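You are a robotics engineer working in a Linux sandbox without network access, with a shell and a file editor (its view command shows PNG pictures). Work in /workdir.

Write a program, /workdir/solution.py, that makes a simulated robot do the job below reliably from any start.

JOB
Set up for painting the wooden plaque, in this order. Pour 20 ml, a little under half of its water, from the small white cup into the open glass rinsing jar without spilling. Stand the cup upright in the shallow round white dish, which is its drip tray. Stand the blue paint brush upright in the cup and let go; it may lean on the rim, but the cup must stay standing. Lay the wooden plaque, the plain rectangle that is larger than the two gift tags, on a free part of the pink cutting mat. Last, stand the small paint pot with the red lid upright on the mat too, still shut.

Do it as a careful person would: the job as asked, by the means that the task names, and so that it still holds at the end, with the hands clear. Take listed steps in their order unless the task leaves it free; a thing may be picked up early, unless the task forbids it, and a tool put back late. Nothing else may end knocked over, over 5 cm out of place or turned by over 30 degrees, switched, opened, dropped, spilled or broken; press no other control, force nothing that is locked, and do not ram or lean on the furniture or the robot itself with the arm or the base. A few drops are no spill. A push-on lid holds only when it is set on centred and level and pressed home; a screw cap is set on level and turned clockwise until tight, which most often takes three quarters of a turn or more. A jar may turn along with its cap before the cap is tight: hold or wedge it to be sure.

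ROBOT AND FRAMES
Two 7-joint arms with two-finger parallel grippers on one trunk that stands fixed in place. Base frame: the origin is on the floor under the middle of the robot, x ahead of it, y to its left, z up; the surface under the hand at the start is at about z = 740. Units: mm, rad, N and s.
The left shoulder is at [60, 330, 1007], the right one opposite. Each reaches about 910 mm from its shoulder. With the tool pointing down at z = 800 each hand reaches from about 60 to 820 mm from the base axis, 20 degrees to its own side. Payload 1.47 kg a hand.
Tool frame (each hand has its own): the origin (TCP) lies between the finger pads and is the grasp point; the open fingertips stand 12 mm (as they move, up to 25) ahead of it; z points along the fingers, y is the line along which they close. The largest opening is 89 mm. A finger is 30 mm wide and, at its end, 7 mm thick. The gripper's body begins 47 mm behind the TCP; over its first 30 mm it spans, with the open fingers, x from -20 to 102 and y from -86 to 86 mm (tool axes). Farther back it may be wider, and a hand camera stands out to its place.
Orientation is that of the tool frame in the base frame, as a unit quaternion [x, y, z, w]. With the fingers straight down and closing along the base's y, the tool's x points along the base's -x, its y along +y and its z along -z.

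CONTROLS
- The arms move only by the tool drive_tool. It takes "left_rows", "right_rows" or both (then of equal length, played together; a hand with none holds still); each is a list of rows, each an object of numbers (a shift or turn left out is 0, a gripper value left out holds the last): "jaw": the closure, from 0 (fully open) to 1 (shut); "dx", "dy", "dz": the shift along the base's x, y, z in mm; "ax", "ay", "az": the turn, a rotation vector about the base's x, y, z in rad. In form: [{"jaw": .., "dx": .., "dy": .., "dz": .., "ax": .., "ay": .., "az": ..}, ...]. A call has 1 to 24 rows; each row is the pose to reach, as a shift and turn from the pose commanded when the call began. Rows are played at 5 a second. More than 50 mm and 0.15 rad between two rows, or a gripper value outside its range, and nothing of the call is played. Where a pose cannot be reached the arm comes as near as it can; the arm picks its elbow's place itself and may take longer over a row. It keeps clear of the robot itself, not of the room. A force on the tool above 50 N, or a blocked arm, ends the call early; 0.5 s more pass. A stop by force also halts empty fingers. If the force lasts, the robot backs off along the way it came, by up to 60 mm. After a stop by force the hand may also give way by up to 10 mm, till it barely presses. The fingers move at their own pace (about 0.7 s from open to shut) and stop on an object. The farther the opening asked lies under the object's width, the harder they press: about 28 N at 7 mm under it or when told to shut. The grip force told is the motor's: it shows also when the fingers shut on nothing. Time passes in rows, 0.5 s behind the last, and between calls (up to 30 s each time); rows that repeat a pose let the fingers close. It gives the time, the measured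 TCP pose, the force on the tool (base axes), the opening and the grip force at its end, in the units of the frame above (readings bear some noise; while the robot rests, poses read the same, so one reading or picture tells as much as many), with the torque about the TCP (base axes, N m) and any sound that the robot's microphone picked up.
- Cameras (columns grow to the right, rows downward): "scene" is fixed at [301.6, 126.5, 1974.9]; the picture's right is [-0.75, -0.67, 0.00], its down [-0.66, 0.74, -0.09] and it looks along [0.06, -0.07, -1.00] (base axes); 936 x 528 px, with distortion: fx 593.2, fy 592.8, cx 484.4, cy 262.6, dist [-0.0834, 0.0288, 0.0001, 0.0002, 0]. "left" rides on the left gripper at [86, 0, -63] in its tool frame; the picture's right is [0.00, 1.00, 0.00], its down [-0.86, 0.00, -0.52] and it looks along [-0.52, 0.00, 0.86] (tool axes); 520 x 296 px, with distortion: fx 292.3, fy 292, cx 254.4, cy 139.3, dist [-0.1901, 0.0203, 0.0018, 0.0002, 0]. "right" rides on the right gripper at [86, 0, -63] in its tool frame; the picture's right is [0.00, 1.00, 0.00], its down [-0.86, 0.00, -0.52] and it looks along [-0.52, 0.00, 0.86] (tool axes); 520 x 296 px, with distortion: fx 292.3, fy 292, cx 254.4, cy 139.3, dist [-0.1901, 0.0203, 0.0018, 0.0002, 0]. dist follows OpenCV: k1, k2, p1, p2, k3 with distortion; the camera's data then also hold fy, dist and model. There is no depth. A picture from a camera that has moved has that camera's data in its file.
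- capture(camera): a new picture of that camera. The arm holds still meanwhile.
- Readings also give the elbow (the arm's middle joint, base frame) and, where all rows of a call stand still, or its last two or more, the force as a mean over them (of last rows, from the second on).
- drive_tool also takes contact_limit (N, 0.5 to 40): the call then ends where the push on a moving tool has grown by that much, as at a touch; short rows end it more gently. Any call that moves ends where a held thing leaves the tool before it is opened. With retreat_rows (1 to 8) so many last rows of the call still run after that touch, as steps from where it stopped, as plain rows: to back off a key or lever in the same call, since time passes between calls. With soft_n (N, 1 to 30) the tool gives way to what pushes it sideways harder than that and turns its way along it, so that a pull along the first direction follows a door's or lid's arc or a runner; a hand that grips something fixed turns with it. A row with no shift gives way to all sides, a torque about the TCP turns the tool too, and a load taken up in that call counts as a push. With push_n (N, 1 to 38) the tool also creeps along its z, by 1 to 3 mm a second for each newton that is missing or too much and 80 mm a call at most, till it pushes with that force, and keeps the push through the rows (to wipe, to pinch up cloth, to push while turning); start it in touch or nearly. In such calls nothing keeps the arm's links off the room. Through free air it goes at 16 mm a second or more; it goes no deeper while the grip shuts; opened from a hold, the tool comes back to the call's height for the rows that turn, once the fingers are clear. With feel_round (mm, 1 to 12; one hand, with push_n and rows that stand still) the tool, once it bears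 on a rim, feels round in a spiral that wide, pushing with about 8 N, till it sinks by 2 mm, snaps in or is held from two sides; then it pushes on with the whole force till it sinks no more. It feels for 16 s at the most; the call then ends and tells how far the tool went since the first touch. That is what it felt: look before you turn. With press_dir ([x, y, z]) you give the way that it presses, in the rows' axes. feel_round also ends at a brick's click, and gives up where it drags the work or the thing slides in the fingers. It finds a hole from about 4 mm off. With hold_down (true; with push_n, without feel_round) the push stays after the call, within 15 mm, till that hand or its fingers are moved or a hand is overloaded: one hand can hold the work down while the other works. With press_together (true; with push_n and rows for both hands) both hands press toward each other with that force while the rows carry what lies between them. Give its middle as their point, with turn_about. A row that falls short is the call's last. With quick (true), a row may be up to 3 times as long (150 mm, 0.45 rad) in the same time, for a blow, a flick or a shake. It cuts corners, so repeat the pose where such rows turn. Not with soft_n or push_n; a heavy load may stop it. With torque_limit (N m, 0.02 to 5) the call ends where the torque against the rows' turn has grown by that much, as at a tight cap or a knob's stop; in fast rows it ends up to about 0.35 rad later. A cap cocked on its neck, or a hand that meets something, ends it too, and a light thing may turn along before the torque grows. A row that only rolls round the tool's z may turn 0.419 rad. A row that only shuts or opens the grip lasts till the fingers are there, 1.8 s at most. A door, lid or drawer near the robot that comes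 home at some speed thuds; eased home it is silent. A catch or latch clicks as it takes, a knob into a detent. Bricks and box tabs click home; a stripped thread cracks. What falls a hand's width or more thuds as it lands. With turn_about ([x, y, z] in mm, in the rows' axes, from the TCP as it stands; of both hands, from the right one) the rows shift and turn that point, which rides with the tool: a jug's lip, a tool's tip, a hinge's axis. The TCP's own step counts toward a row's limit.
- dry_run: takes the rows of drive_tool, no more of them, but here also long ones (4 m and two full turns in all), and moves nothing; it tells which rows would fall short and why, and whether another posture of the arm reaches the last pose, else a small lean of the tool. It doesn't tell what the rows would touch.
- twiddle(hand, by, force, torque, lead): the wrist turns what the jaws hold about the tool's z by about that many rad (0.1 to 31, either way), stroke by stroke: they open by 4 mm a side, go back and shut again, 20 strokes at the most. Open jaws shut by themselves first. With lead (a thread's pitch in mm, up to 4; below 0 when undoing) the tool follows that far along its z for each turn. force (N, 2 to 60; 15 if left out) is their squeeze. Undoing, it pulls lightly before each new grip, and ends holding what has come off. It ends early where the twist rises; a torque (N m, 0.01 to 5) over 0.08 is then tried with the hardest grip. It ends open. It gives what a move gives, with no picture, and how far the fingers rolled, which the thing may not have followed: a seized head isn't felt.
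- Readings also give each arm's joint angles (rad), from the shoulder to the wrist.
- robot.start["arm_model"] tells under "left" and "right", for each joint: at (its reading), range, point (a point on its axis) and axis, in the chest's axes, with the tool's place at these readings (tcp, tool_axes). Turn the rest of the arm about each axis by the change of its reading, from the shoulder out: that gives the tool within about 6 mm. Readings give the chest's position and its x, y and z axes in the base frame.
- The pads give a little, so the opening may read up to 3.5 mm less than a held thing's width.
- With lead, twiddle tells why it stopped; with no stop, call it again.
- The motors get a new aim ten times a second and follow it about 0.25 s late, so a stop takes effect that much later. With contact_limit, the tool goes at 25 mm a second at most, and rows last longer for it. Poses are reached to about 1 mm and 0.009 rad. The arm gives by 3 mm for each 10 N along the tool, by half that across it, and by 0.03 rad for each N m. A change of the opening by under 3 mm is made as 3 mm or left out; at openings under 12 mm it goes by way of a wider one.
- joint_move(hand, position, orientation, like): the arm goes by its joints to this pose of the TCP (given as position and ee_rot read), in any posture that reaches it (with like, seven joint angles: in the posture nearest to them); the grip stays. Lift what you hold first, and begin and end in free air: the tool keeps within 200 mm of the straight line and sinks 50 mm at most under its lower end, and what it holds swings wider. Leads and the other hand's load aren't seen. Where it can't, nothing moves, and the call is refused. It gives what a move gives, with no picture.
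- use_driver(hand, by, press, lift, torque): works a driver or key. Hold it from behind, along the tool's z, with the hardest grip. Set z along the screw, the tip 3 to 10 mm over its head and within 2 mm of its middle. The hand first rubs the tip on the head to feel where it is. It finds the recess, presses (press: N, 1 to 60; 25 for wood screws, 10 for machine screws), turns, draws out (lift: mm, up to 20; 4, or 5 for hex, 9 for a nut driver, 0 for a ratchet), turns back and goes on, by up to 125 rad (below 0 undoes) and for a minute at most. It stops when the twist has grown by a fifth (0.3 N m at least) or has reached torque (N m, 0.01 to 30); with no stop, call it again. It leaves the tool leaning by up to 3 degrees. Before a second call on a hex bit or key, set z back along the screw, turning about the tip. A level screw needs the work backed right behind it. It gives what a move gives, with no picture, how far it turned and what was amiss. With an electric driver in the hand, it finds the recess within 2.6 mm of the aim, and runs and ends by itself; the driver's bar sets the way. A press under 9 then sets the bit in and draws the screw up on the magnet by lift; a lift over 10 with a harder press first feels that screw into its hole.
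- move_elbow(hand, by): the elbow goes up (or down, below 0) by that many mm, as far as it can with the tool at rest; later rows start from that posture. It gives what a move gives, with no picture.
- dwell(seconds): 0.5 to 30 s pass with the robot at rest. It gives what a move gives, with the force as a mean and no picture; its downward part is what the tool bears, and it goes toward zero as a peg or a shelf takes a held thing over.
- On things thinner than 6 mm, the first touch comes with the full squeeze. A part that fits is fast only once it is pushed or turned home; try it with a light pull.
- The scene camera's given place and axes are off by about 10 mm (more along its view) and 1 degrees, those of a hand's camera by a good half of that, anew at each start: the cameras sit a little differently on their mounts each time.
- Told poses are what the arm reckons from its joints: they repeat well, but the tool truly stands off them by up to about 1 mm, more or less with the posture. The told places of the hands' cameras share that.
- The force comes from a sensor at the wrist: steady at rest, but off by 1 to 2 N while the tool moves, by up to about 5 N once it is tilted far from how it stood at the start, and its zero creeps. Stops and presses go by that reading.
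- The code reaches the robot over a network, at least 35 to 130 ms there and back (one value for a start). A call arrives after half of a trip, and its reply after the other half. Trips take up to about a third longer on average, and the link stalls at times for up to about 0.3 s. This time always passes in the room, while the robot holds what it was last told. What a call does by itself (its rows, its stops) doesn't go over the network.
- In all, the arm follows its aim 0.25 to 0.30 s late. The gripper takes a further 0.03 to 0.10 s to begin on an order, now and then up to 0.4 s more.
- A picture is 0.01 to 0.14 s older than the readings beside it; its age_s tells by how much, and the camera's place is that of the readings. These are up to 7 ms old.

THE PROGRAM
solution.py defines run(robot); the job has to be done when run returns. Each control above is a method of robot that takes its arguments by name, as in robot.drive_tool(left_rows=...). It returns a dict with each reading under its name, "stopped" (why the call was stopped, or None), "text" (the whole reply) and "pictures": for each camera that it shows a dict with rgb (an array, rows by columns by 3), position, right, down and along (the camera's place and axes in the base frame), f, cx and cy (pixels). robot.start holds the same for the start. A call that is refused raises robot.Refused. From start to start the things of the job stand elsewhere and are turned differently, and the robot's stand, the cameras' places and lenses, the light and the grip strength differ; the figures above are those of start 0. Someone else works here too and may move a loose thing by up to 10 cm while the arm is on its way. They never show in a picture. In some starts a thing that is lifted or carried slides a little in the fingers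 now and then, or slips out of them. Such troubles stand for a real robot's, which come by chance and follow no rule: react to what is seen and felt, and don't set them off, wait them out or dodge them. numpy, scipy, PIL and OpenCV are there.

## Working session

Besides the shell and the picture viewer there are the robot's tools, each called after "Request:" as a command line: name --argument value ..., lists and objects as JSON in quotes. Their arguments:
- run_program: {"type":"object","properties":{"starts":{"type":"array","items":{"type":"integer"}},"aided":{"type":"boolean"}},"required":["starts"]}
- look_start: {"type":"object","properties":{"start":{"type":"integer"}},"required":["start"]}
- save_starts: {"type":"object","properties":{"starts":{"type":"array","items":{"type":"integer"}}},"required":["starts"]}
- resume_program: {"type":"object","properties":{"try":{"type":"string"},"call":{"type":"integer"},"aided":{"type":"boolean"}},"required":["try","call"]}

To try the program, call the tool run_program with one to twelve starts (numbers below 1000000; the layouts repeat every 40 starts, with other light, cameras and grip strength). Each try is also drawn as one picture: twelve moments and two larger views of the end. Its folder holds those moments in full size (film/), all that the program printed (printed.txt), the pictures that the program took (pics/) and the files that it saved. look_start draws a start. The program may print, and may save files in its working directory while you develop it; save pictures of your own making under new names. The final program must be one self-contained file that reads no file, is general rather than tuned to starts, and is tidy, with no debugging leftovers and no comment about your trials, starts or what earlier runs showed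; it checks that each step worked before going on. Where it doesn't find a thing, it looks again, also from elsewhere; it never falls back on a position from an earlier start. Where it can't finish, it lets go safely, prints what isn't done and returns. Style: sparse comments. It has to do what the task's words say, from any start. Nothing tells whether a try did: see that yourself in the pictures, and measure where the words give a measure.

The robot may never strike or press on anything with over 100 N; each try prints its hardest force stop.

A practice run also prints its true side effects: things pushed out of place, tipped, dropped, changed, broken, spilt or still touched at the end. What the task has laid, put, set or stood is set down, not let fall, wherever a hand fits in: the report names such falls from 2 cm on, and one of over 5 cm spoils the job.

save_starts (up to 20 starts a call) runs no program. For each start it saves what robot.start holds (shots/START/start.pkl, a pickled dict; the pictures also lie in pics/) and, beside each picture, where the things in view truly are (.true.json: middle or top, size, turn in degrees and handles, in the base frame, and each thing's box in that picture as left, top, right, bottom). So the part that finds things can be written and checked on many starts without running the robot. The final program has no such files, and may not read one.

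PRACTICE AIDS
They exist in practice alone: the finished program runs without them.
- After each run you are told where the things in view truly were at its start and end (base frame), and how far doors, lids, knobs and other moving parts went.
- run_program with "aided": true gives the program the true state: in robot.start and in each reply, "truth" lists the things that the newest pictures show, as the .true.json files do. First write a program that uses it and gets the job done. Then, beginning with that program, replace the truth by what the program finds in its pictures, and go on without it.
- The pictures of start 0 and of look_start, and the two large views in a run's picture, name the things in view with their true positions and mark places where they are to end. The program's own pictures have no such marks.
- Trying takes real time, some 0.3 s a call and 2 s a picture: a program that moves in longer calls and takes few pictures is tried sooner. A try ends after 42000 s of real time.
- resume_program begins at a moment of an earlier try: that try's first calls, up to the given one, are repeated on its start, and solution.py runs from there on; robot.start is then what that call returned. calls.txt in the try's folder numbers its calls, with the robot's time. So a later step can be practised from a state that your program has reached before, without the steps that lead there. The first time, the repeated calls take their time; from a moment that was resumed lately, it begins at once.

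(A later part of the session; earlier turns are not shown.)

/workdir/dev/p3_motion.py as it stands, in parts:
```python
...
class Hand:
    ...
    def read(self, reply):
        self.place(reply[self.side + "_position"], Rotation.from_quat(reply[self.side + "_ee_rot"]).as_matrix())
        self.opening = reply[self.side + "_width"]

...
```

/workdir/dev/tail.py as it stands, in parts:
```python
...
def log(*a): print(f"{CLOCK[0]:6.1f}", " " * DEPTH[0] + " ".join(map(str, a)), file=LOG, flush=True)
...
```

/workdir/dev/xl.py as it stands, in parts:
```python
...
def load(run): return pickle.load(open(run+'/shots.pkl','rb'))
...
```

View /tmp/m.png

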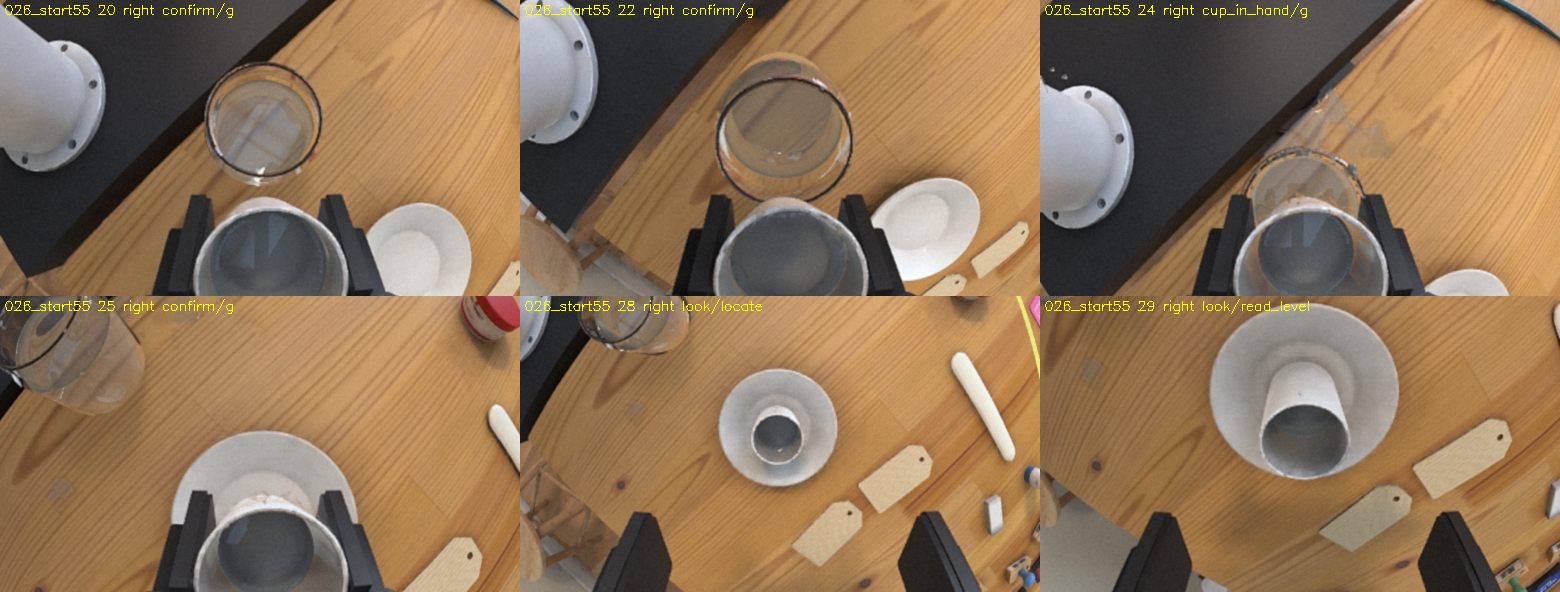

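View /workdir/runs/026_start55/film.png

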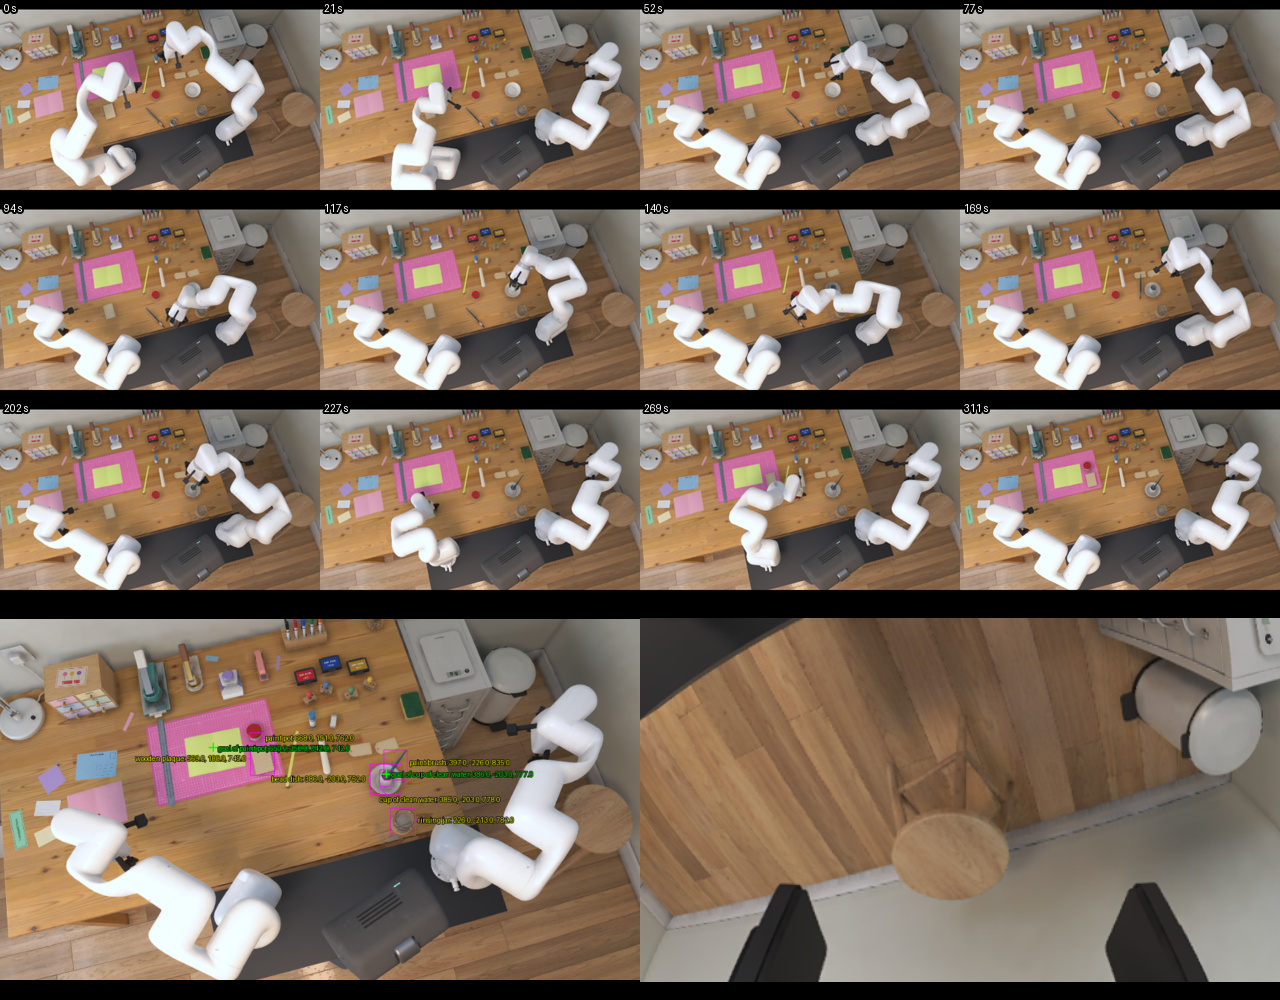

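```bash
cd /workdir/dev; python - <<'E'
import pickle,cv2,numpy as np
S=pickle.load(open('/workdir/runs/026_start55/shots.pkl','rb'))
ims=[cv2.resize(S[i]['pic']['rgb'][...,::-1],None,fx=2,fy=2,interpolation=cv2.INTER_CUBIC) for i in (22,24)]
cv2.imwrite('/tmp/m.png',np.vstack(ims))
print(S[22]['truth'])
E
```

```text
[{'name': 'cup of clean water', 'centre': [243.0, -230.0, 868.0], 'size': [40.0, 40.0, 60.0], 'yaw': 91.0, 'tilt': 30, 'foot_top_z': [827.0, 908.0]}, {'name': 'rinsing jar', 'centre': [226.0, -213.0, 782.0], 'size': [72.0, 72.0, 85.0], 'yaw': -140.0, 'tilt': 0, 'foot_top_z': [740.0, 825.0]}, {'name': 'bead dish', 'centre': [386.0, -203.0, 752.0], 'size': [110.0, 110.0, 24.0], 'yaw': 33.0, 'tilt': 0, 'foot_top_z': [740.0, 764.0]}, {'name': 'paint brush', 'centre': [267.0, 90.0, 745.0], 'size': [184.0, 10.0, 10.0], 'yaw': -151.0, 'tilt': 0, 'foot_top_z': [739.0, 750.0]}, {'name': 'water cup', 'top': [252.0, -239.0, 845.0], 'size': [26.0, 26.0], 'yaw': 91.0}, {'name': 'wooden plaque', 'centre': [386.0, 378.0, 743.0], 'size': [100.0, 65.0, 6.0], 'yaw': -176.0, 'tilt': 0, 'foot_top_z': [740.0, 746.0]}, {'name': 'pink cutting mat', 'top': [650.0, 350.0, 742.0], 'size': [420.0, 280.0], 'yaw': -90.0}, {'name': 'paint pot', 'centre': [410.0, 50.0, 760.0], 'size': [48.0, 48.0, 40.0], 'yaw': -90.0, 'tilt': 0, 'foot_top_z': [740.0, 780.0]}, {'name': 'wooden gift tag', 'centre': [510.0, -245.0, 741.0], 'size': [80.0, 45.0, 3.0], 'yaw': -85.0, 'tilt': 0, 'foot_top_z': [740.0, 743.0]}, {'name': 'wooden gift tag', 'centre': [515.0, -150.0, 741.0], 'size': [80.0, 45.0, 3.0], 'yaw': -96.0, 'tilt': 0, 'foot_top_z': [740.0, 743.0]}, {'name': 'paint pot lid', 'centre': [410.0, 50.0, 776.0], 'size': [53.0, 53.0, 12.0], 'yaw': -90.0, 'tilt': 0, 'foot_top_z': [770.0, 782.0]}, {'name':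 'paper folding stick', 'centre': [535.0, -25.0, 743.0], 'size': [150.0, 25.0, 7.0], 'yaw': -4.0, 'tilt': 3, 'foot_top_z': [739.0, 748.0]}, {'name': 'green-backed scouring sponge', 'centre': [630.0, -375.0, 756.0], 'corners': [[676.0, -347.0, 743.0], [586.0, -344.0, 743.0], [584.0, -403.0, 743.0], [674.0, -407.0, 757.0]], 'top_z': 772.0}]
```

View /tmp/m.png

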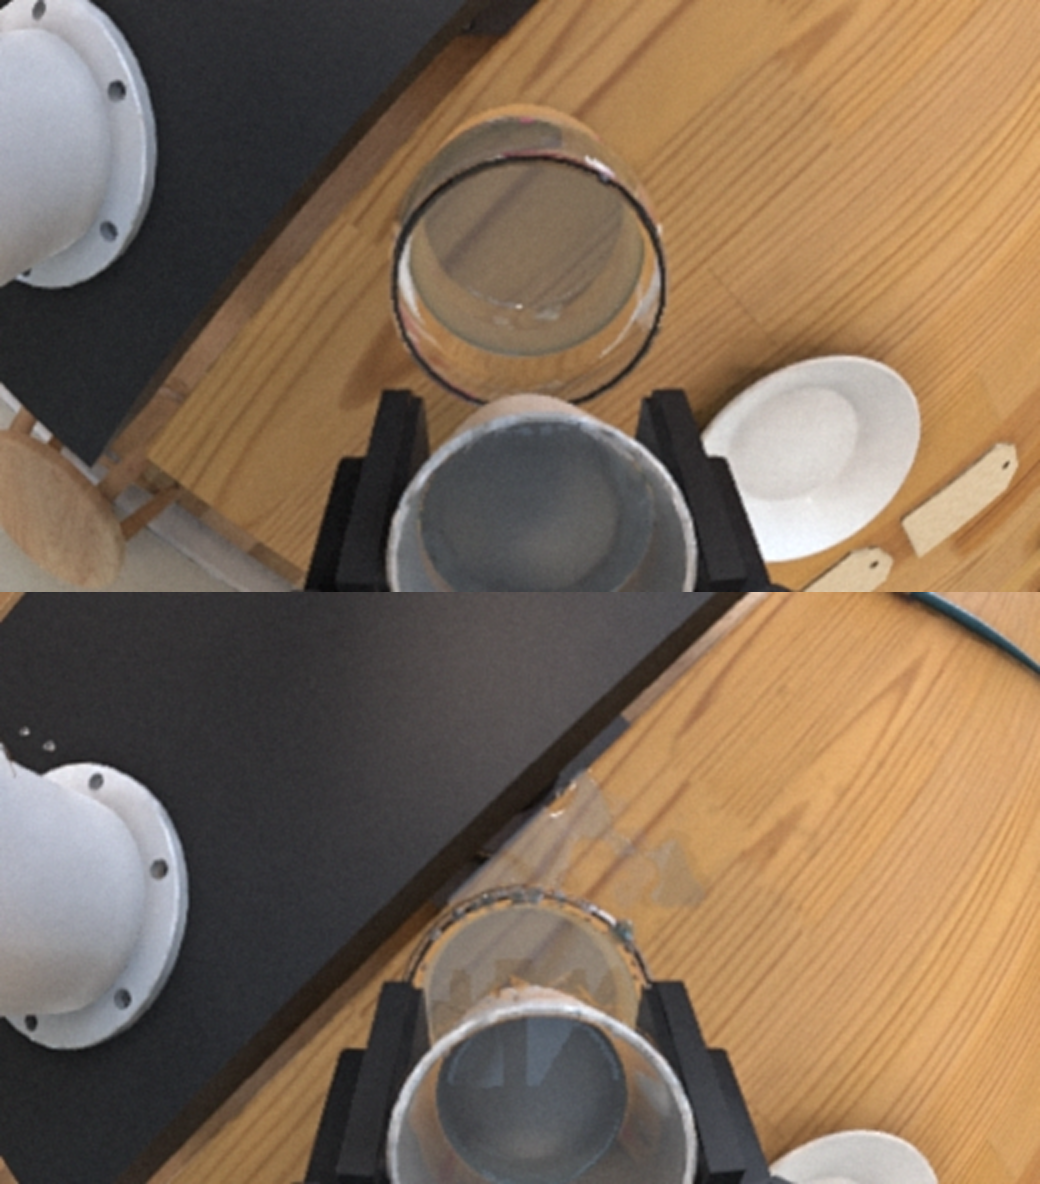

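```bash
cd /workdir/runs; for d in */; do if [ -f $d/solution.py ]; then echo "$d $(grep -h -o 'LIP_BEYOND[, A-Z_]* = [0-9., -]*' $d/solution.py | head -1)"; fi; done | awk '{k=substr($1,1,3); $1=""; if(!(k in s)){s[k]=$0; o[++n]=k}; c[k]++} END{for(i=1;i<=n;i++) print o[i], c[o[i]], s[o[i]]}'; for r in 005 006 007 008 009 010; do ls -d ${r}_* 2>/dev/null | tr '\n' ' '; f=$(ls -d ${r}_* | head -1); grep -n "beyond\|def lip_over" $f/solution.py | head -3; echo; done
```

```text
003 1 
004 1 
005 1 
006 4 
007 1 
008 6 
009 1  LIP_BEYOND, POUR_ROWS = 10.0, 8
010 1  LIP_BEYOND, POUR_ROWS = 10.0, 8
011 1  LIP_BEYOND, POUR_ROWS = 10.0, 8
012 1  LIP_BEYOND, POUR_ROWS = 10.0, 8
013 2  LIP_BEYOND, POUR_ROWS = 10.0, 8
014 2  LIP_BEYOND, POUR_ROWS = 10.0, 8
015 2  LIP_BEYOND, POUR_ROWS = 10.0, 8
016 6  LIP_BEYOND, POUR_ROWS = 10.0, 8
017 4  LIP_BEYOND, POUR_ROWS = 10.0, 8
018 3  LIP_BEYOND, POUR_ROWS = 10.0, 8
019 6  LIP_BEYOND, POUR_ROWS = 10.0, 8
020 7  LIP_BEYOND, POUR_ROWS = 10.0, 8
021 3  LIP_BEYOND, POUR_ROWS = 10.0, 8
022 7  LIP_BEYOND, POUR_ROWS = 10.0, 8
023 6  LIP_BEYOND, POUR_HOLD = 10.0, 5.0
024 4  LIP_BEYOND, POUR_ROWS = 10.0, 8
025 3  LIP_BEYOND, POUR_ROWS = 10.0, 8
026 6  LIP_BEYOND, POUR_ROWS = 10.0, 8
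005_start0 
006_start0 006_start1 006_start3 006_start5 
007_start0 
008_start10 008_start11 008_start15 008_start2 008_start4 008_start6 
009_start0 998:        def lip_over(jar, yaw, angle, beyond=LIP_BEYOND):
1000:            return holding(lip, jar - beyond * heading(yaw) + above * UP, yaw, CUP_LEAN - angle)

010_start0 998:        def lip_over(jar, yaw, angle, beyond=LIP_BEYOND):
1000:            return holding(lip, jar - beyond * heading(yaw) + above * UP, yaw, CUP_LEAN - angle)
```

```bash
cd /workdir/dev; cat > afterpour.py <<'E'
import sys,glob,pickle,re,numpy as np,cv2
ims=[]
for d in sorted(sum((glob.glob('/workdir/runs/'+p) for p in sys.argv[2:]),[])):
    try: S=pickle.load(open(d+'/shots.pkl','rb'))
    except Exception: continue
    L=open(d+'/log.txt').read().split('\n')
    for i,l in enumerate(L):
        if '> stand_cup' in l and any('drive' in x and ' 24 ' in x for x in L[i-3:i]):
            m=next((re.search(r'pic (\d+)',x) for x in L[i:i+3] if 'pic ' in x),None)
            if m:
                im=S[int(m[1])]['pic']['rgb'][20:230,130:400,::-1].copy()
                cv2.putText(im,d.split('/')[-1].replace('start',''),(2,12),0,.45,(0,255,255),1); ims.append(im)
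print(len(ims))
c=6
while len(ims)%c: ims.append(ims[0]*0)
cv2.imwrite(sys.argv[1],np.vstack([np.hstack(ims[i:i+c]) for i in range(0,len(ims),c)]))
E
python afterpour.py /tmp/m.png '026*' '025*' '024*' '022*' '021*'
```

```text
18
```

View /tmp/m.png

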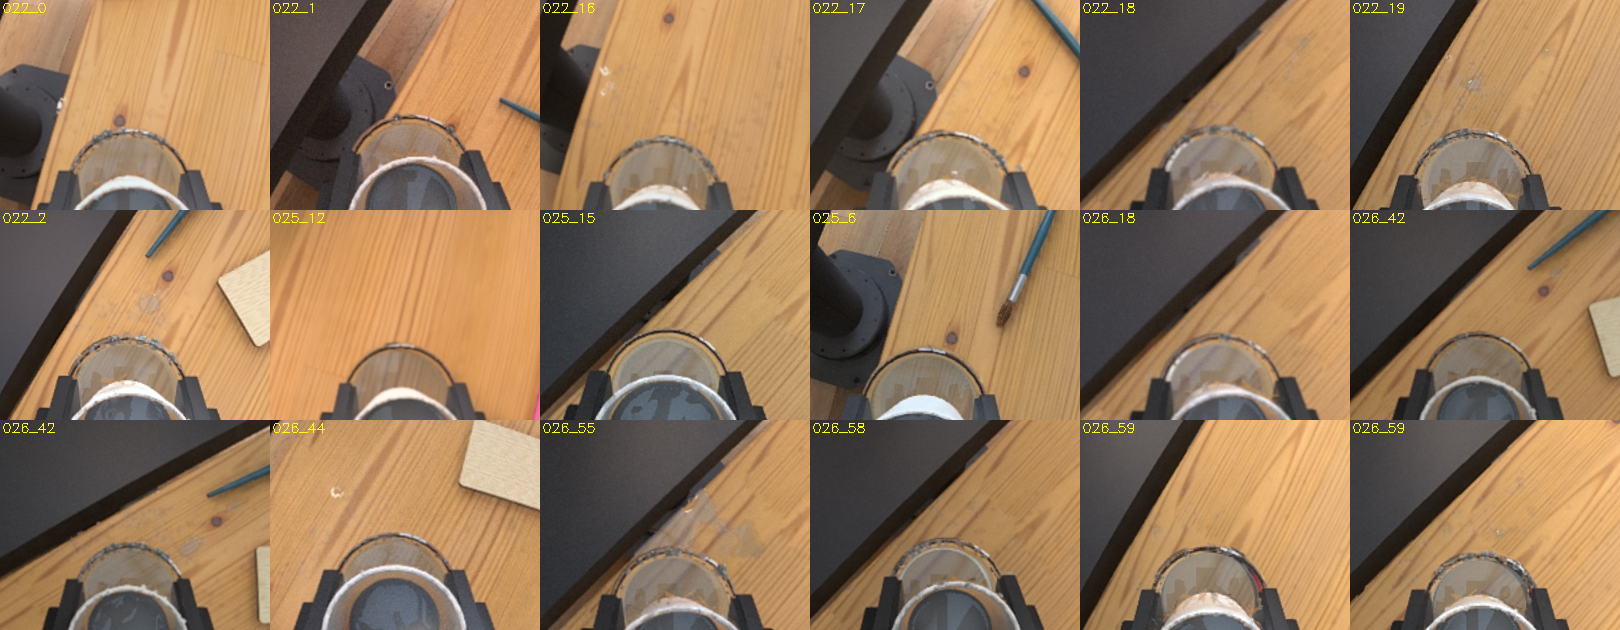

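```bash
cd /workdir/runs; grep -n "def tip\|def pour\|def lip" 008_start10/solution.py 007_start0/solution.py 006_start0/solution.py 005_start0/solution.py; n=$(grep -n "def lip" 008_start10/solution.py | head -1 | cut -d: -f1); sed -n "$((n-4)),$((n+30))p" 008_start10/solution.py; grep -n "LIP\|POUR" 008_start10/solution.py | head; for d in 006* 007* 008*; do echo $d; ls $d; cat $d/printed.txt | tail -3; done 2>/dev/null | head -120
```

```text
008_start10/solution.py:10:def tip_ahead(w): return -30+np.sqrt(55**2-(w/2-8.9)**2)
006_start0
calls.txt
film
film.png
pics
printed.txt
solution.py
go right [ 317.17 -386.    776.82] err [ 0.13 -0.3   4.58] 0.0046 stopped in row 2 (right hand): the force on the tool changed by as much as was asked; the commanded pose now lies on the row's line, as far along as the tool got F [-0.5, 1.2, 1.0] w 39.2 t 53.7 []
   rel [ -1.3   2.3 -11.4] 0 140.0 39.2 27.7 53.7
jaw 0 88.8 0.0 None
006_start1
calls.txt
film
film.png
pics
printed.txt
solution.py
go right [ 395.17 -386.    776.82] err [ 0.03 -0.5   5.28] 0.0068 stopped in row 2 (right hand): the force on the tool changed by as much as was asked; the commanded pose now lies on the row's line, as far along as the tool got F [-1.5, -0.5, 0.7] w 39.7 t 54.9 []
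   rel [ -1.2   3.5 -12.1] 0 -153.0 39.7 25.6 54.9
jaw 0 88.7 0.0 None
006_start3
calls.txt
film
film.png
pics
printed.txt
solution.py
go right [ 446.17 -370.    776.82] err [ 0.83 -1.    4.58] 0.0085 stopped in row 2 (right hand): the force on the tool changed by as much as was asked; the commanded pose now lies on the row's line, as far along as the tool got F [0.3, -0.9, 0.3] w 40.0 t 55.3 []
   rel [ -1.    3.  -11.4] 0 178.0 40.0 27.7 55.3
jaw 0 88.8 0.1 None
006_start5
calls.txt
film
film.png
pics
printed.txt
solution.py
go right [ 430.17 -457.    776.82] err [ 0.53 -0.1   5.18] 0.0088 stopped in row 2 (right hand): the force on the tool changed by as much as was asked; the commanded pose now lies on the row's line, as far along as the tool got F [0.2, -0.5, -0.1] w 38.9 t 56.2 []
   rel [ -1.7   3.1 -12. ] 0 112.0 38.9 27.6 56.2
jaw 0 88.8 0.0 None
007_start0
calls.txt
film
film.png
pics
printed.txt
shots.pkl
solution.py



008_start10
calls.txt
film
film.png
mount.pkl
pics
printed.txt
shots.pkl
solution.py
.
.
.
008_start11
calls.txt
film
film.png
mount.pkl
pics
printed.txt
shots.pkl
solution.py
.
.
.
008_start15
calls.txt
film
film.png
mount.pkl
pics
printed.txt
shots.pkl
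solution.py
.
.
.
008_start2
calls.txt
film
film.png
mount.pkl
pics
printed.txt
shots.pkl
solution.py
.
.
.
008_start4
calls.txt
film
film.png
mount.pkl
pics
printed.txt
shots.pkl
solution.py
.
.
.
008_start6
calls.txt
film
film.png
mount.pkl
pics
printed.txt
shots.pkl
solution.pysed: invalid option -- '4'
Usage: sed [OPTION]... {script-only-if-no-other-script} [input-file]...

  -n, --quiet, --silent
                 suppress automatic printing of pattern space
      --debug
                 annotate program execution
  -e script, --expression=script
                 add the script to the commands to be executed
  -f script-file, --file=script-file
                 add the contents of script-file to the commands to be executed
  --follow-symlinks
                 follow symlinks when processing in place
  -i[SUFFIX], --in-place[=SUFFIX]
                 edit files in place (makes backup if SUFFIX supplied)
  -l N, --line-length=N
                 specify the desired line-wrap length for the 'l' command
  --posix
                 disable all GNU extensions.
  -E, -r, --regexp-extended
                 use extended regular expressions in the script
                 (for portability use POSIX -E).
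  -s, --separate
                 consider files as separate rather than as a single,
                 continuous long stream.
      --sandbox
                 operate in sandbox mode (disable e/r/w commands).
  -u, --unbuffered
                 load minimal amounts of data from the input files and flush
                 the output buffers more often
  -z, --null-data
                 separate lines by NUL characters
      --help     display this help and exit
      --version  output version information and exit

If no -e, --expression, -f, or --file option is given, then the first
non-option argument is taken as the sed script to interpret.  All
remaining arguments are names of input files; if no input files are
specified, then the standard input is read.

GNU sed home page: <https://www.gnu.org/software/sed/>.
General help using GNU software: <https://www.gnu.org/gethelp/>.
```

```bash
cd /workdir/dev; cat cuponly.py; cat xl.py; ls ../runs; ls ../runs/*.txt ../runs/*.json 2>/dev/null; cat build.sh
```

```text
Job.stand_brush = Job.review = lambda self, hand: None
Job.put_on_mat = lambda self, hand, name: None
SHORTFALL = 12
_survey = Job.survey
Job.survey = lambda self, hand: _survey(self, hand) if hand is self.right else setattr(hand, "mount", np.zeros(6))
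import sys,pickle,glob,time,os
exec((open('p1_vision.py').read()+open('p2_measure.py').read()+open('p3_motion.py').read()).replace('#DEV ',''))
np.set_printoptions(precision=2, suppress=True, linewidth=200)
TN={'cup':'cup of clean water','jar':'rinsing jar','dish':'bead dish','pot':'paint pot lid','plaque':'wooden plaque','brush':'paint brush'}
def load(run): return pickle.load(open(run+'/shots.pkl','rb'))
def mk(s,masked=True):
    v=View(s['pic'],s['mount'] if s.get('mount') is not None else np.zeros(6))
    if s['cam']!='scene' and masked: v.hide_fingers(s['p'],s['R'],s['w'])
    return v
def tr(s,n): return next((t for t in s['truth'] or [] if t['name']==TN[n]),None)
002_start15
003_start0
004_start0
005_start0
006_start0
006_start1
006_start3
006_start5
007_start0
008_start10
008_start11
008_start15
008_start2
008_start4
008_start6
009_start0
010_start0
011_start0
012_start0
013_start0
013_start1
014_start0
014_start1
015_start0
015_start1
016_start0
016_start2
016_start3
016_start4
016_start5
016_start6
017_start0
017_start5
017_start7
017_start9
018_start0
018_start1
018_start2
019_start10
019_start3
019_start4
019_start5
019_start6
019_start8
020_start11
020_start12
020_start13
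020_start14
020_start15
020_start7
020_start9
021_start12
021_start13
021_start47
022_start0
022_start1
022_start16
022_start17
022_start18
022_start19
022_start2
023_start0
023_start1
023_start11
023_start19
023_start4
023_start9
024_start11
024_start12
024_start15
024_start6
025_start12
025_start15
025_start6
026_start18
026_start42
026_start44
026_start55
026_start58
026_start59
#!/bin/bash
cd /workdir/dev; cat p1_vision.py p2_measure.py p3_motion.py p4_task.py "$@" | (if [ $# -gt 0 ]; then sed "s,  #DEV$,,;s,#DEV ,,"; else grep -v "#DEV"; fi) > ../solution.py; python -c "import ast;ast.parse(open('../solution.py').read())"; python -m pyflakes ../solution.py 2>/dev/null | head
```

```bash
cd /workdir/runs; tail -60 006_start0/solution.py | cut -c1-220; echo ------; diff 005_start0/solution.py 006_start0/solution.py | cut -c1-220;  echo -----; diff 004_start0/solution.py 005_start0/solution.py | cut -c1-220; echo; diff 003_start0/solution.py 004_start0/solution.py | cut -c1-220
```

```text
        return np.array(s.last[h+'_position']), Rot.from_quat(s.last[h+'_ee_rot']).as_matrix()
    def rows(s,h,p,R,jaw=None,step=45,astep=0.13):
        p0,R0=s.pose(h)
        d=np.array(p)-p0; w=Rot.from_matrix(R@R0.T).as_rotvec()
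        n=max(1,int(np.ceil(max(np.linalg.norm(d)/step,np.linalg.norm(w)/astep))))
        rows=[]
        for i in range(1,min(n,24)+1):
            r=dict(zip(['dx','dy','dz','ax','ay','az'],[float(x) for x in np.r_[d,w]*i/n]))
            if jaw is not None: r['jaw']=jaw
            rows.append(r)
        return rows,n
    def go(s,h,p,R=None,jaw=None,step=45,astep=0.13,**kw):
        if R is None: R=s.pose(h)[1]
        for _ in range(10):
            rows,n=s.rows(h,p,R,jaw,step,astep)
            s.last=s.r.drive_tool(**{h+'_rows':rows},**kw)
            if n<=24 or s.last['stopped'] or _>=2: break
        q,Q=s.pose(h)
        print('go',h,np.array(p),'err',q-p,round(Rot.from_matrix(Q@R.T).magnitude(),4),s.last['stopped'],'F',s.last[h+'_ft_force'],'w',s.last[h+'_width'],'t',s.last['time_s'],list(s.last['pictures']))
        return s.last
    def jaw(s,h,j,n=3):
        s.last=s.r.drive_tool(**{h+'_rows':[{'jaw':j}]*n}); print('jaw',j,s.last[h+'_width'],s.last[h+'_grip_force'],s.last['stopped'])
    def cap(s,c,tag=''):
        p=s.r.capture(camera=c)['pictures'][c]
        s.shots.append((tag,c,p,{k:v for k,v in s.last.items() if k not in('pictures','text')}))
        return p
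    def save(s):
        pickle.dump(s.shots,open('shots.pkl','wb'))
    def look(s,h,target,dist,yaw,lean):
        R=tool(yaw,lean); al=R@np.array([-.5168,0,.8562])
        s.go(h,np.array(target)-al*dist-R@CAM,R)
        return s.cap(h)
def truth(rep):
    T={}
    for t in rep['truth']: T.setdefault(t['name'],t)
    return T
def run(robot):
    x=X(robot)
    T=truth(robot.start)
    cup=np.array(T['cup of clean water']['centre'])
    def st():
        t=truth(x.last).get('cup of clean water'); p,R=x.pose('right'); print('   rel',np.array(t['centre'])-p,t['tilt'],t['yaw'],x.last['right_width'],x.last['right_grip_force'],x.last['time_s'])
    x.go('left',[420,350,1050],tool(0))
    yaw=-1.2; lam=0.7
    rim=cup+[0,0,30]
    R=tool(yaw,lam)
    for jw in [1-36/89.,1-33/89.,1.0]:
        print('JAW',jw)
        x.go('right',rim+[0,0,100],R)
        x.cap('right')
        x.last=robot.dwell(seconds=0.5)
        rim=np.array(truth(x.last)['cup of clean water']['centre'])+[0,0,30]
        g=rim-[0,0,22]-R[:,2]*5
        x.go('right',g+[0,0,70],R)
        x.go('right',g,R,step=20)
        x.jaw('right',jw); st()
        for h in [5,15,30,60,110,60,20]:
            x.go('right',g+[0,0,h],R,step=15); st()
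        x.go('right',g-[0,0,5],R,step=20,contact_limit=4); st()
        x.jaw('right',0)
------
30c30
<             if n<=24 or s.last['stopped']: break
---
>             if n<=24 or s.last['stopped'] or _>=2: break
53c53
<     cup=np.array(T['cup of clean water']['centre']); jar=np.array(T['rinsing jar']['centre']); dish=np.array(T['bead dish']['centre'])
---
>     cup=np.array(T['cup of clean water']['centre'])
55,56c55,56
<         t=truth(x.last).get('cup of clean water'); print('   cup',t)
<     x.go('left',[420,300,1050],tool(0))
---
>         t=truth(x.last).get('cup of clean water'); p,R=x.pose('right'); print('   rel',np.array(t['centre'])-p,t['tilt'],t['yaw'],x.last['right_width'],x.last['right_grip_force'],x.last['time_s'])
>     x.go('left',[420,350,1050],tool(0))
59,60d58
<     x.go('right',rim+[0,0,150],tool(yaw,0))
<     x.look('right',rim,135,yaw,0.0)
62,87c60,73
<     g=rim-[0,0,22]-R[:,2]*5
<     x.go('right',g+[0,0,70],R); x.cap('right')
<     x.go('right',g,R,step=20); x.cap('right')
<     x.jaw('right',1-36/89.); x.cap('right'); st()
<     x.go('right',g+[0,0,110],R,step=15); x.cap('right'); st()
<     front=rv([0,0,yaw])@np.array([-1.,0,0])
<     lipt=R.T@(rim+front*20-g)
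<     lip=jar+[0,0,42.5+32]-front*12
<     x.go('right',lip+[0,0,50]-R@lipt-front*50,R,step=20); x.cap('right'); st()
<     x.look('left',jar+[0,0,60],220,0.0+1.9,0)
<     for th in [20,30,35,40,45,50,55,60,45,30,0]:
<         Rt=tool(yaw,lam-np.radians(th))
<         up=50 if th<25 else 0
<         x.go('right',lip+[0,0,up]-Rt@lipt,Rt,step=10,astep=0.03)
<         print(x.last['text'].count('sound'),[l for l in x.last['text'].split('\n') if 'sound' in l or 'hear' in l])
<         x.cap('right','th%d'%th); x.cap('left','th%d'%th)
<         x.last=robot.dwell(seconds=3); print(th,x.last['right_mean force'],x.last['right_ee_rot']); st()
<     x.go('left',[420,300,1050],tool(0))
<     tg=g-cup+[dish[0],dish[1],781]
<     x.go('right',tg+[0,0,100],R,step=20); x.cap('right')
<     x.go('right',tg-[0,0,12],R,step=20,contact_limit=4); st()
<     x.jaw('right',0)
<     x.go('right',tg+[0,0,100],R,step=20); st()
<     x.look('right',[dish[0],dish[1],805],135,yaw,0.0)
<     x.look('right',[dish[0],dish[1],805],135,yaw,0.2)
<     x.save()
---
>     for jw in [1-36/89.,1-33/89.,1.0]:
>         print('JAW',jw)
>         x.go('right',rim+[0,0,100],R)
>         x.cap('right')
>         x.last=robot.dwell(seconds=0.5)
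>         rim=np.array(truth(x.last)['cup of clean water']['centre'])+[0,0,30]
>         g=rim-[0,0,22]-R[:,2]*5
>         x.go('right',g+[0,0,70],R)
>         x.go('right',g,R,step=20)
>         x.jaw('right',jw); st()
>         for h in [5,15,30,60,110,60,20]:
>             x.go('right',g+[0,0,h],R,step=15); st()
>         x.go('right',g-[0,0,5],R,step=20,contact_limit=4); st()
>         x.jaw('right',0)
-----
52d51
< 
54,70c53,86
<     cup=np.array(T['cup of clean water']['centre'])
<     x.look('right',cup,200,0,0.5)
<     print(x.last['text'])
<     x.look('right',cup+[0,0,30],125,0,0.54)
<     x.look('right',cup+[0,0,30],125,0,0.3)
<     x.look('right',cup+[0,0,30],150,0,0.0)
<     x.go('right',x.pose('right')[0]+[0,0,100])
<     print(x.last['text'])
<     x.look('right',T['bead dish']['centre'],200,0,0.3)
<     x.look('right',T['rinsing jar']['centre'],220,0,0.3)
<     x.go('right',[420,-300,1000],tool(0))
<     x.look('left',T['paint brush']['centre'],220,0,0.5)
<     x.look('left',T['wooden plaque']['centre'],200,0,0.5)
<     x.look('left',T['paint pot']['centre'],200,0,0)
<     x.look('left',[700,200,740],300,0,0)
<     r=robot.dwell(seconds=5); print(r['text'])
<     r=robot.dry_run(left_rows=[{'dx':300}]); print(r)
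---
>     cup=np.array(T['cup of clean water']['centre']); jar=np.array(T['rinsing jar']['centre']); dish=np.array(T['bead dish']['centre'])
>     def st():
>         t=truth(x.last).get('cup of clean water'); print('   cup',t)
>     x.go('left',[420,300,1050],tool(0))
>     yaw=-1.2; lam=0.7
>     rim=cup+[0,0,30]
>     x.go('right',rim+[0,0,150],tool(yaw,0))
>     x.look('right',rim,135,yaw,0.0)
>     R=tool(yaw,lam)
>     g=rim-[0,0,22]-R[:,2]*5
>     x.go('right',g+[0,0,70],R); x.cap('right')
>     x.go('right',g,R,step=20); x.cap('right')
>     x.jaw('right',1-36/89.); x.cap('right'); st()
>     x.go('right',g+[0,0,110],R,step=15); x.cap('right'); st()
>     front=rv([0,0,yaw])@np.array([-1.,0,0])
>     lipt=R.T@(rim+front*20-g)
>     lip=jar+[0,0,42.5+32]-front*12
>     x.go('right',lip+[0,0,50]-R@lipt-front*50,R,step=20); x.cap('right'); st()
>     x.look('left',jar+[0,0,60],220,0.0+1.9,0)
>     for th in [20,30,35,40,45,50,55,60,45,30,0]:
>         Rt=tool(yaw,lam-np.radians(th))
>         up=50 if th<25 else 0
>         x.go('right',lip+[0,0,up]-Rt@lipt,Rt,step=10,astep=0.03)
>         print(x.last['text'].count('sound'),[l for l in x.last['text'].split('\n') if 'sound' in l or 'hear' in l])
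>         x.cap('right','th%d'%th); x.cap('left','th%d'%th)
>         x.last=robot.dwell(seconds=3); print(th,x.last['right_mean force'],x.last['right_ee_rot']); st()
>     x.go('left',[420,300,1050],tool(0))
>     tg=g-cup+[dish[0],dish[1],781]
>     x.go('right',tg+[0,0,100],R,step=20); x.cap('right')
>     x.go('right',tg-[0,0,12],R,step=20,contact_limit=4); st()
>     x.jaw('right',0)
>     x.go('right',tg+[0,0,100],R,step=20); st()
>     x.look('right',[dish[0],dish[1],805],135,yaw,0.0)
>     x.look('right',[dish[0],dish[1],805],135,yaw,0.2)

37c37
<         s.last=s.r.capture(camera=c); p=s.last['pictures'][c]
---
>         p=s.r.capture(camera=c)['pictures'][c]
52c52
<     print(robot.start.keys()); print(robot.start['truth'])
---
> 
55c55
<     x.look('right',cup,200,0,-0.5)
---
>     x.look('right',cup,200,0,0.5)
57,58c57,58
<     x.look('right',cup+[0,0,30],125,0,-0.54)
<     x.look('right',cup+[0,0,30],125,0,-0.3)
---
>     x.look('right',cup+[0,0,30],125,0,0.54)
>     x.look('right',cup+[0,0,30],125,0,0.3)
62,63c62,63
<     x.look('right',T['bead dish']['centre'],200,0,-0.3)
<     x.look('right',T['rinsing jar']['centre'],220,0,-0.3)
---
>     x.look('right',T['bead dish']['centre'],200,0,0.3)
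>     x.look('right',T['rinsing jar']['centre'],220,0,0.3)
65,66c65,66
<     x.look('left',T['paint brush']['centre'],220,0,-0.5)
<     x.look('left',T['wooden plaque']['centre'],200,0,-0.5)
---
>     x.look('left',T['paint brush']['centre'],220,0,0.5)
>     x.look('left',T['wooden plaque']['centre'],200,0,0.5)
```

```bash
cd /workdir/runs/005_start0; ls; cat printed.txt | grep -v "^go" | cut -c1-150 | head -50; python - <<'E'
import pickle,cv2,numpy as np
S=pickle.load(open('shots.pkl','rb'))
ims=[]
for t,c,p,r in S:
    if c=='left' and t.startswith('th'):
        im=p['rgb'][...,::-1].copy(); cv2.putText(im,t,(4,14),0,.5,(0,255,255),1); ims.append(im)
ims=ims[2:11]
cv2.imwrite('/tmp/m.png',np.vstack([np.hstack(ims[i:i+3]) for i in range(0,9,3)]))
E
```

```text
calls.txt
film
film.png
pics
printed.txt
shots.pkl
solution.py
jaw 0.5955056179775281 39.6 16.5 None
   cup {'name': 'cup of clean water', 'centre': [315.0, -384.0, 770.0], 'size': [40.0, 40.0, 60.0], 'yaw': 141.0, 'tilt': 0, 'foot_top_z': [740.0, 800
   cup {'name': 'cup of clean water', 'centre': [316.0, -384.0, 848.0], 'size': [40.0, 40.0, 60.0], 'yaw': 133.0, 'tilt': 0, 'foot_top_z': [818.0, 878
   cup {'name': 'cup of clean water', 'centre': [380.0, -101.0, 842.0], 'size': [40.0, 40.0, 60.0], 'yaw': 136.0, 'tilt': 2, 'foot_top_z': [811.0, 873
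0 []
20 [10.5, -28.05, -7.64] [0.547, 0.773, 0.185, -0.262]
   cup {'name': 'cup of clean water', 'centre': [381.0, -96.0, 844.0], 'size': [40.0, 40.0, 60.0], 'yaw': 135.0, 'tilt': 0, 'foot_top_z': [814.0, 875.
0 []
30 [10.52, -28.05, -7.63] [0.547, 0.773, 0.185, -0.262]
   cup {'name': 'cup of clean water', 'centre': [381.0, -96.0, 845.0], 'size': [40.0, 40.0, 60.0], 'yaw': 135.0, 'tilt': 0, 'foot_top_z': [814.0, 875.
0 []
35 [10.57, -28.03, -7.6] [0.547, 0.773, 0.185, -0.262]
   cup {'name': 'cup of clean water', 'centre': [381.0, -96.0, 844.0], 'size': [40.0, 40.0, 60.0], 'yaw': 135.0, 'tilt': 0, 'foot_top_z': [814.0, 875.
0 []
40 [10.58, -28.04, -7.62] [0.547, 0.773, 0.185, -0.262]
   cup {'name': 'cup of clean water', 'centre': [381.0, -96.0, 845.0], 'size': [40.0, 40.0, 60.0], 'yaw': 135.0, 'tilt': 0, 'foot_top_z': [814.0, 875.
0 []
45 [10.61, -28.01, -7.53] [0.546, 0.774, 0.184, -0.262]
   cup {'name': 'cup of clean water', 'centre': [381.0, -96.0, 845.0], 'size': [40.0, 40.0, 60.0], 'yaw': 135.0, 'tilt': 0, 'foot_top_z': [814.0, 875.
0 []
50 [10.59, -27.99, -7.56] [0.546, 0.774, 0.184, -0.262]
   cup {'name': 'cup of clean water', 'centre': [381.0, -96.0, 845.0], 'size': [40.0, 40.0, 60.0], 'yaw': 135.0, 'tilt': 0, 'foot_top_z': [814.0, 875.
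0 []
55 [10.55, -28.0, -7.5] [0.546, 0.774, 0.184, -0.262]
   cup {'name': 'cup of clean water', 'centre': [381.0, -96.0, 845.0], 'size': [40.0, 40.0, 60.0], 'yaw': 135.0, 'tilt': 0, 'foot_top_z': [814.0, 875.
0 []
60 [10.59, -28.01, -7.51] [0.546, 0.774, 0.184, -0.262]
   cup {'name': 'cup of clean water', 'centre': [381.0, -96.0, 845.0], 'size': [40.0, 40.0, 60.0], 'yaw': 135.0, 'tilt': 0, 'foot_top_z': [814.0, 875.
0 []
45 [10.56, -28.0, -7.51] [0.546, 0.774, 0.184, -0.262]
   cup {'name': 'cup of clean water', 'centre': [381.0, -96.0, 845.0], 'size': [40.0, 40.0, 60.0], 'yaw': 135.0, 'tilt': 0, 'foot_top_z': [814.0, 875.
0 []
30 [10.57, -28.01, -7.5] [0.546, 0.774, 0.184, -0.262]
   cup {'name': 'cup of clean water', 'centre': [381.0, -96.0, 845.0], 'size': [40.0, 40.0, 60.0], 'yaw': 135.0, 'tilt': 0, 'foot_top_z': [814.0, 875.
0 []
0 [10.57, -28.02, -7.53] [0.546, 0.774, 0.184, -0.262]
   cup {'name': 'cup of clean water', 'centre': [381.0, -96.0, 845.0], 'size': [40.0, 40.0, 60.0], 'yaw': 135.0, 'tilt': 0, 'foot_top_z': [814.0, 875.
   cup {'name': 'cup of clean water', 'centre': [520.0, -201.0, 779.0], 'size': [40.0, 40.0, 60.0], 'yaw': 137.0, 'tilt': 1, 'foot_top_z': [748.0, 810
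jaw 0 88.8 0.0 None
   cup {'name': 'cup of clean water', 'centre': [520.0, -200.0, 778.0], 'size': [40.0, 40.0, 60.0], 'yaw': 137.0, 'tilt': 0, 'foot_top_z': [748.0, 808
```

View /tmp/m.png

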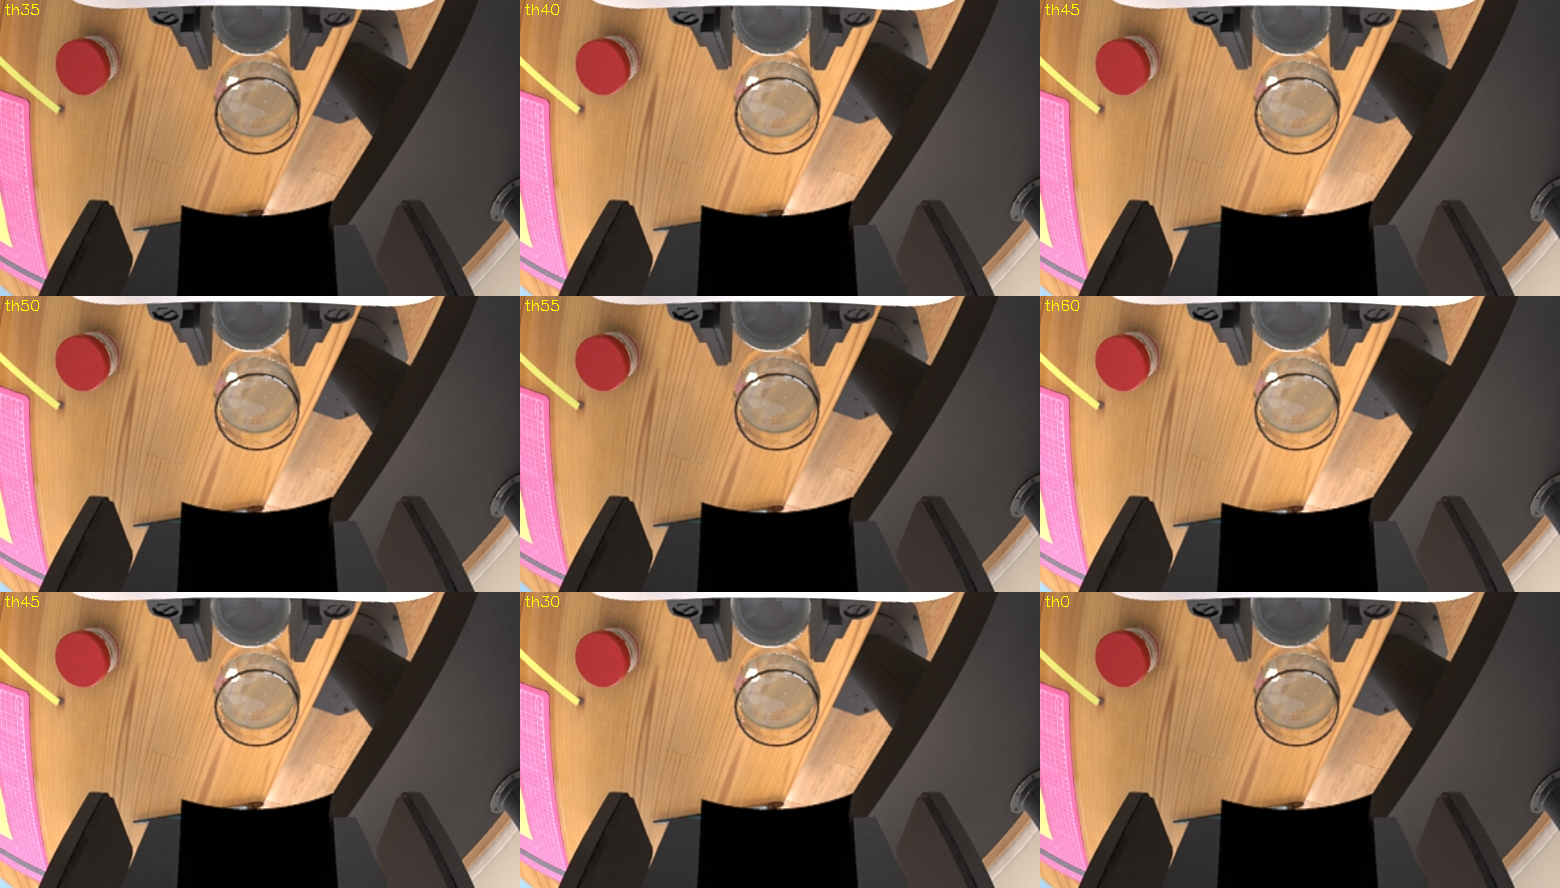

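```bash
cd /workdir/runs/007_start0; tail -42 solution.py | cut -c1-200; python - <<'E'
import pickle,cv2,numpy as np
S=pickle.load(open('shots.pkl','rb'))
print([(t,c) for t,c,p,r in S])
ims=[]
for t,c,p,r in S:
    if t.startswith('th'):
        im=p['rgb'][...,::-1].copy(); cv2.putText(im,t+c,(4,14),0,.5,(0,255,255),1); ims.append(im)
ims=ims[-12:]
while len(ims)%3: ims.append(ims[0]*0)
cv2.imwrite('/tmp/m.png',np.vstack([np.hstack(ims[i:i+3]) for i in range(0,len(ims),3)]))
E
```

```text
    x=X(robot)
    T=truth(robot.start)
    jar=np.array(T['rinsing jar']['centre'])
    def cupt(): return truth(x.last).get('cup of clean water')
    def st():
        t=cupt(); p,R=x.pose('right'); print('   rel',R.T@(np.array(t['centre'])-p),t['tilt'],t['yaw'],x.last['right_width'],x.last['right_grip_force'],x.last['time_s'])
    x.go('left',[420,400,1050],tool(0))
    yaw=-1.2; lam=0.7
    R=tool(yaw,lam)
    front=rv([0,0,yaw])@np.array([-1.,0,0])
    rim=np.array(T['cup of clean water']['centre'])+[0,0,30]
    x.go('right',rim+[0,0,150],tool(yaw,0))
    for top in [44,52,58,64,None]:
        x.look('right',rim,130,yaw,0.0)
        x.look('right',rim,125,yaw,0.2)
        if top is None: break
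        x.last=robot.dwell(seconds=0.5)
        rim=np.array(cupt()['centre'])+[0,0,30]
        g=rim-[0,0,26]-R[:,2]*6
        x.go('right',g+[0,0,70],R)
        x.go('right',g,R,step=20)
        x.jaw('right',1); st()
        x.go('right',g+[0,0,120],R,step=15); st(); x.cap('right','held')
        p,Rm=x.pose('right')
        lipt=Rm.T@(np.array(cupt()['centre'])+[0,0,30]+front*20-p)
        jar=np.array(truth(x.last).get('rinsing jar',T['rinsing jar'])['centre'])
        lip=jar+[0,0,42.5+32]-front*12
        x.go('right',lip+[0,0,45]-R@lipt,R,step=20); st()
        for th in [20,30,top-6,top,top,30,0]:
            Rt=tool(yaw,lam-np.radians(th))
            up=45 if th<15 else 25 if th<25 else 10 if th<35 else 0
            x.go('right',lip+[0,0,up]-Rt@lipt,Rt,step=10,astep=0.03)
            x.cap('right','th%d'%th); st()
            if th==top:
                x.last=robot.dwell(seconds=3); print(th,x.last['right_mean force'],x.last['right_ee_rot'],[l for l in x.last['text'].split('\n') if 'sound' in l or 'hear' in l])
        x.go('right',g+[0,0,120],R,step=20)
        x.go('right',g+[0,0,35],R,step=20)
        x.go('right',g-[0,0,5],R,step=20,contact_limit=4); st()
        x.jaw('right',0)
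        x.go('right',g+[0,0,80],R)
    x.save()
    print('\n'*2000)
[('', 'right'), ('', 'right'), ('held', 'right'), ('th20', 'right'), ('th30', 'right'), ('th38', 'right'), ('th44', 'right'), ('th44', 'right'), ('th30', 'right'), ('th0', 'right'), ('', 'right'), ('', 'right'), ('held', 'right'), ('th20', 'right'), ('th30', 'right'), ('th46', 'right'), ('th52', 'right'), ('th52', 'right'), ('th30', 'right'), ('th0', 'right'), ('', 'right'), ('', 'right'), ('held', 'right'), ('th20', 'right'), ('th30', 'right'), ('th52', 'right'), ('th58', 'right'), ('th58', 'right'), ('th30', 'right'), ('th0', 'right'), ('', 'right'), ('', 'right'), ('held', 'right'), ('th20', 'right'), ('th30', 'right'), ('th58', 'right'), ('th64', 'right'), ('th64', 'right'), ('th30', 'right'), ('th0', 'right'), ('', 'right'), ('', 'right')]
```

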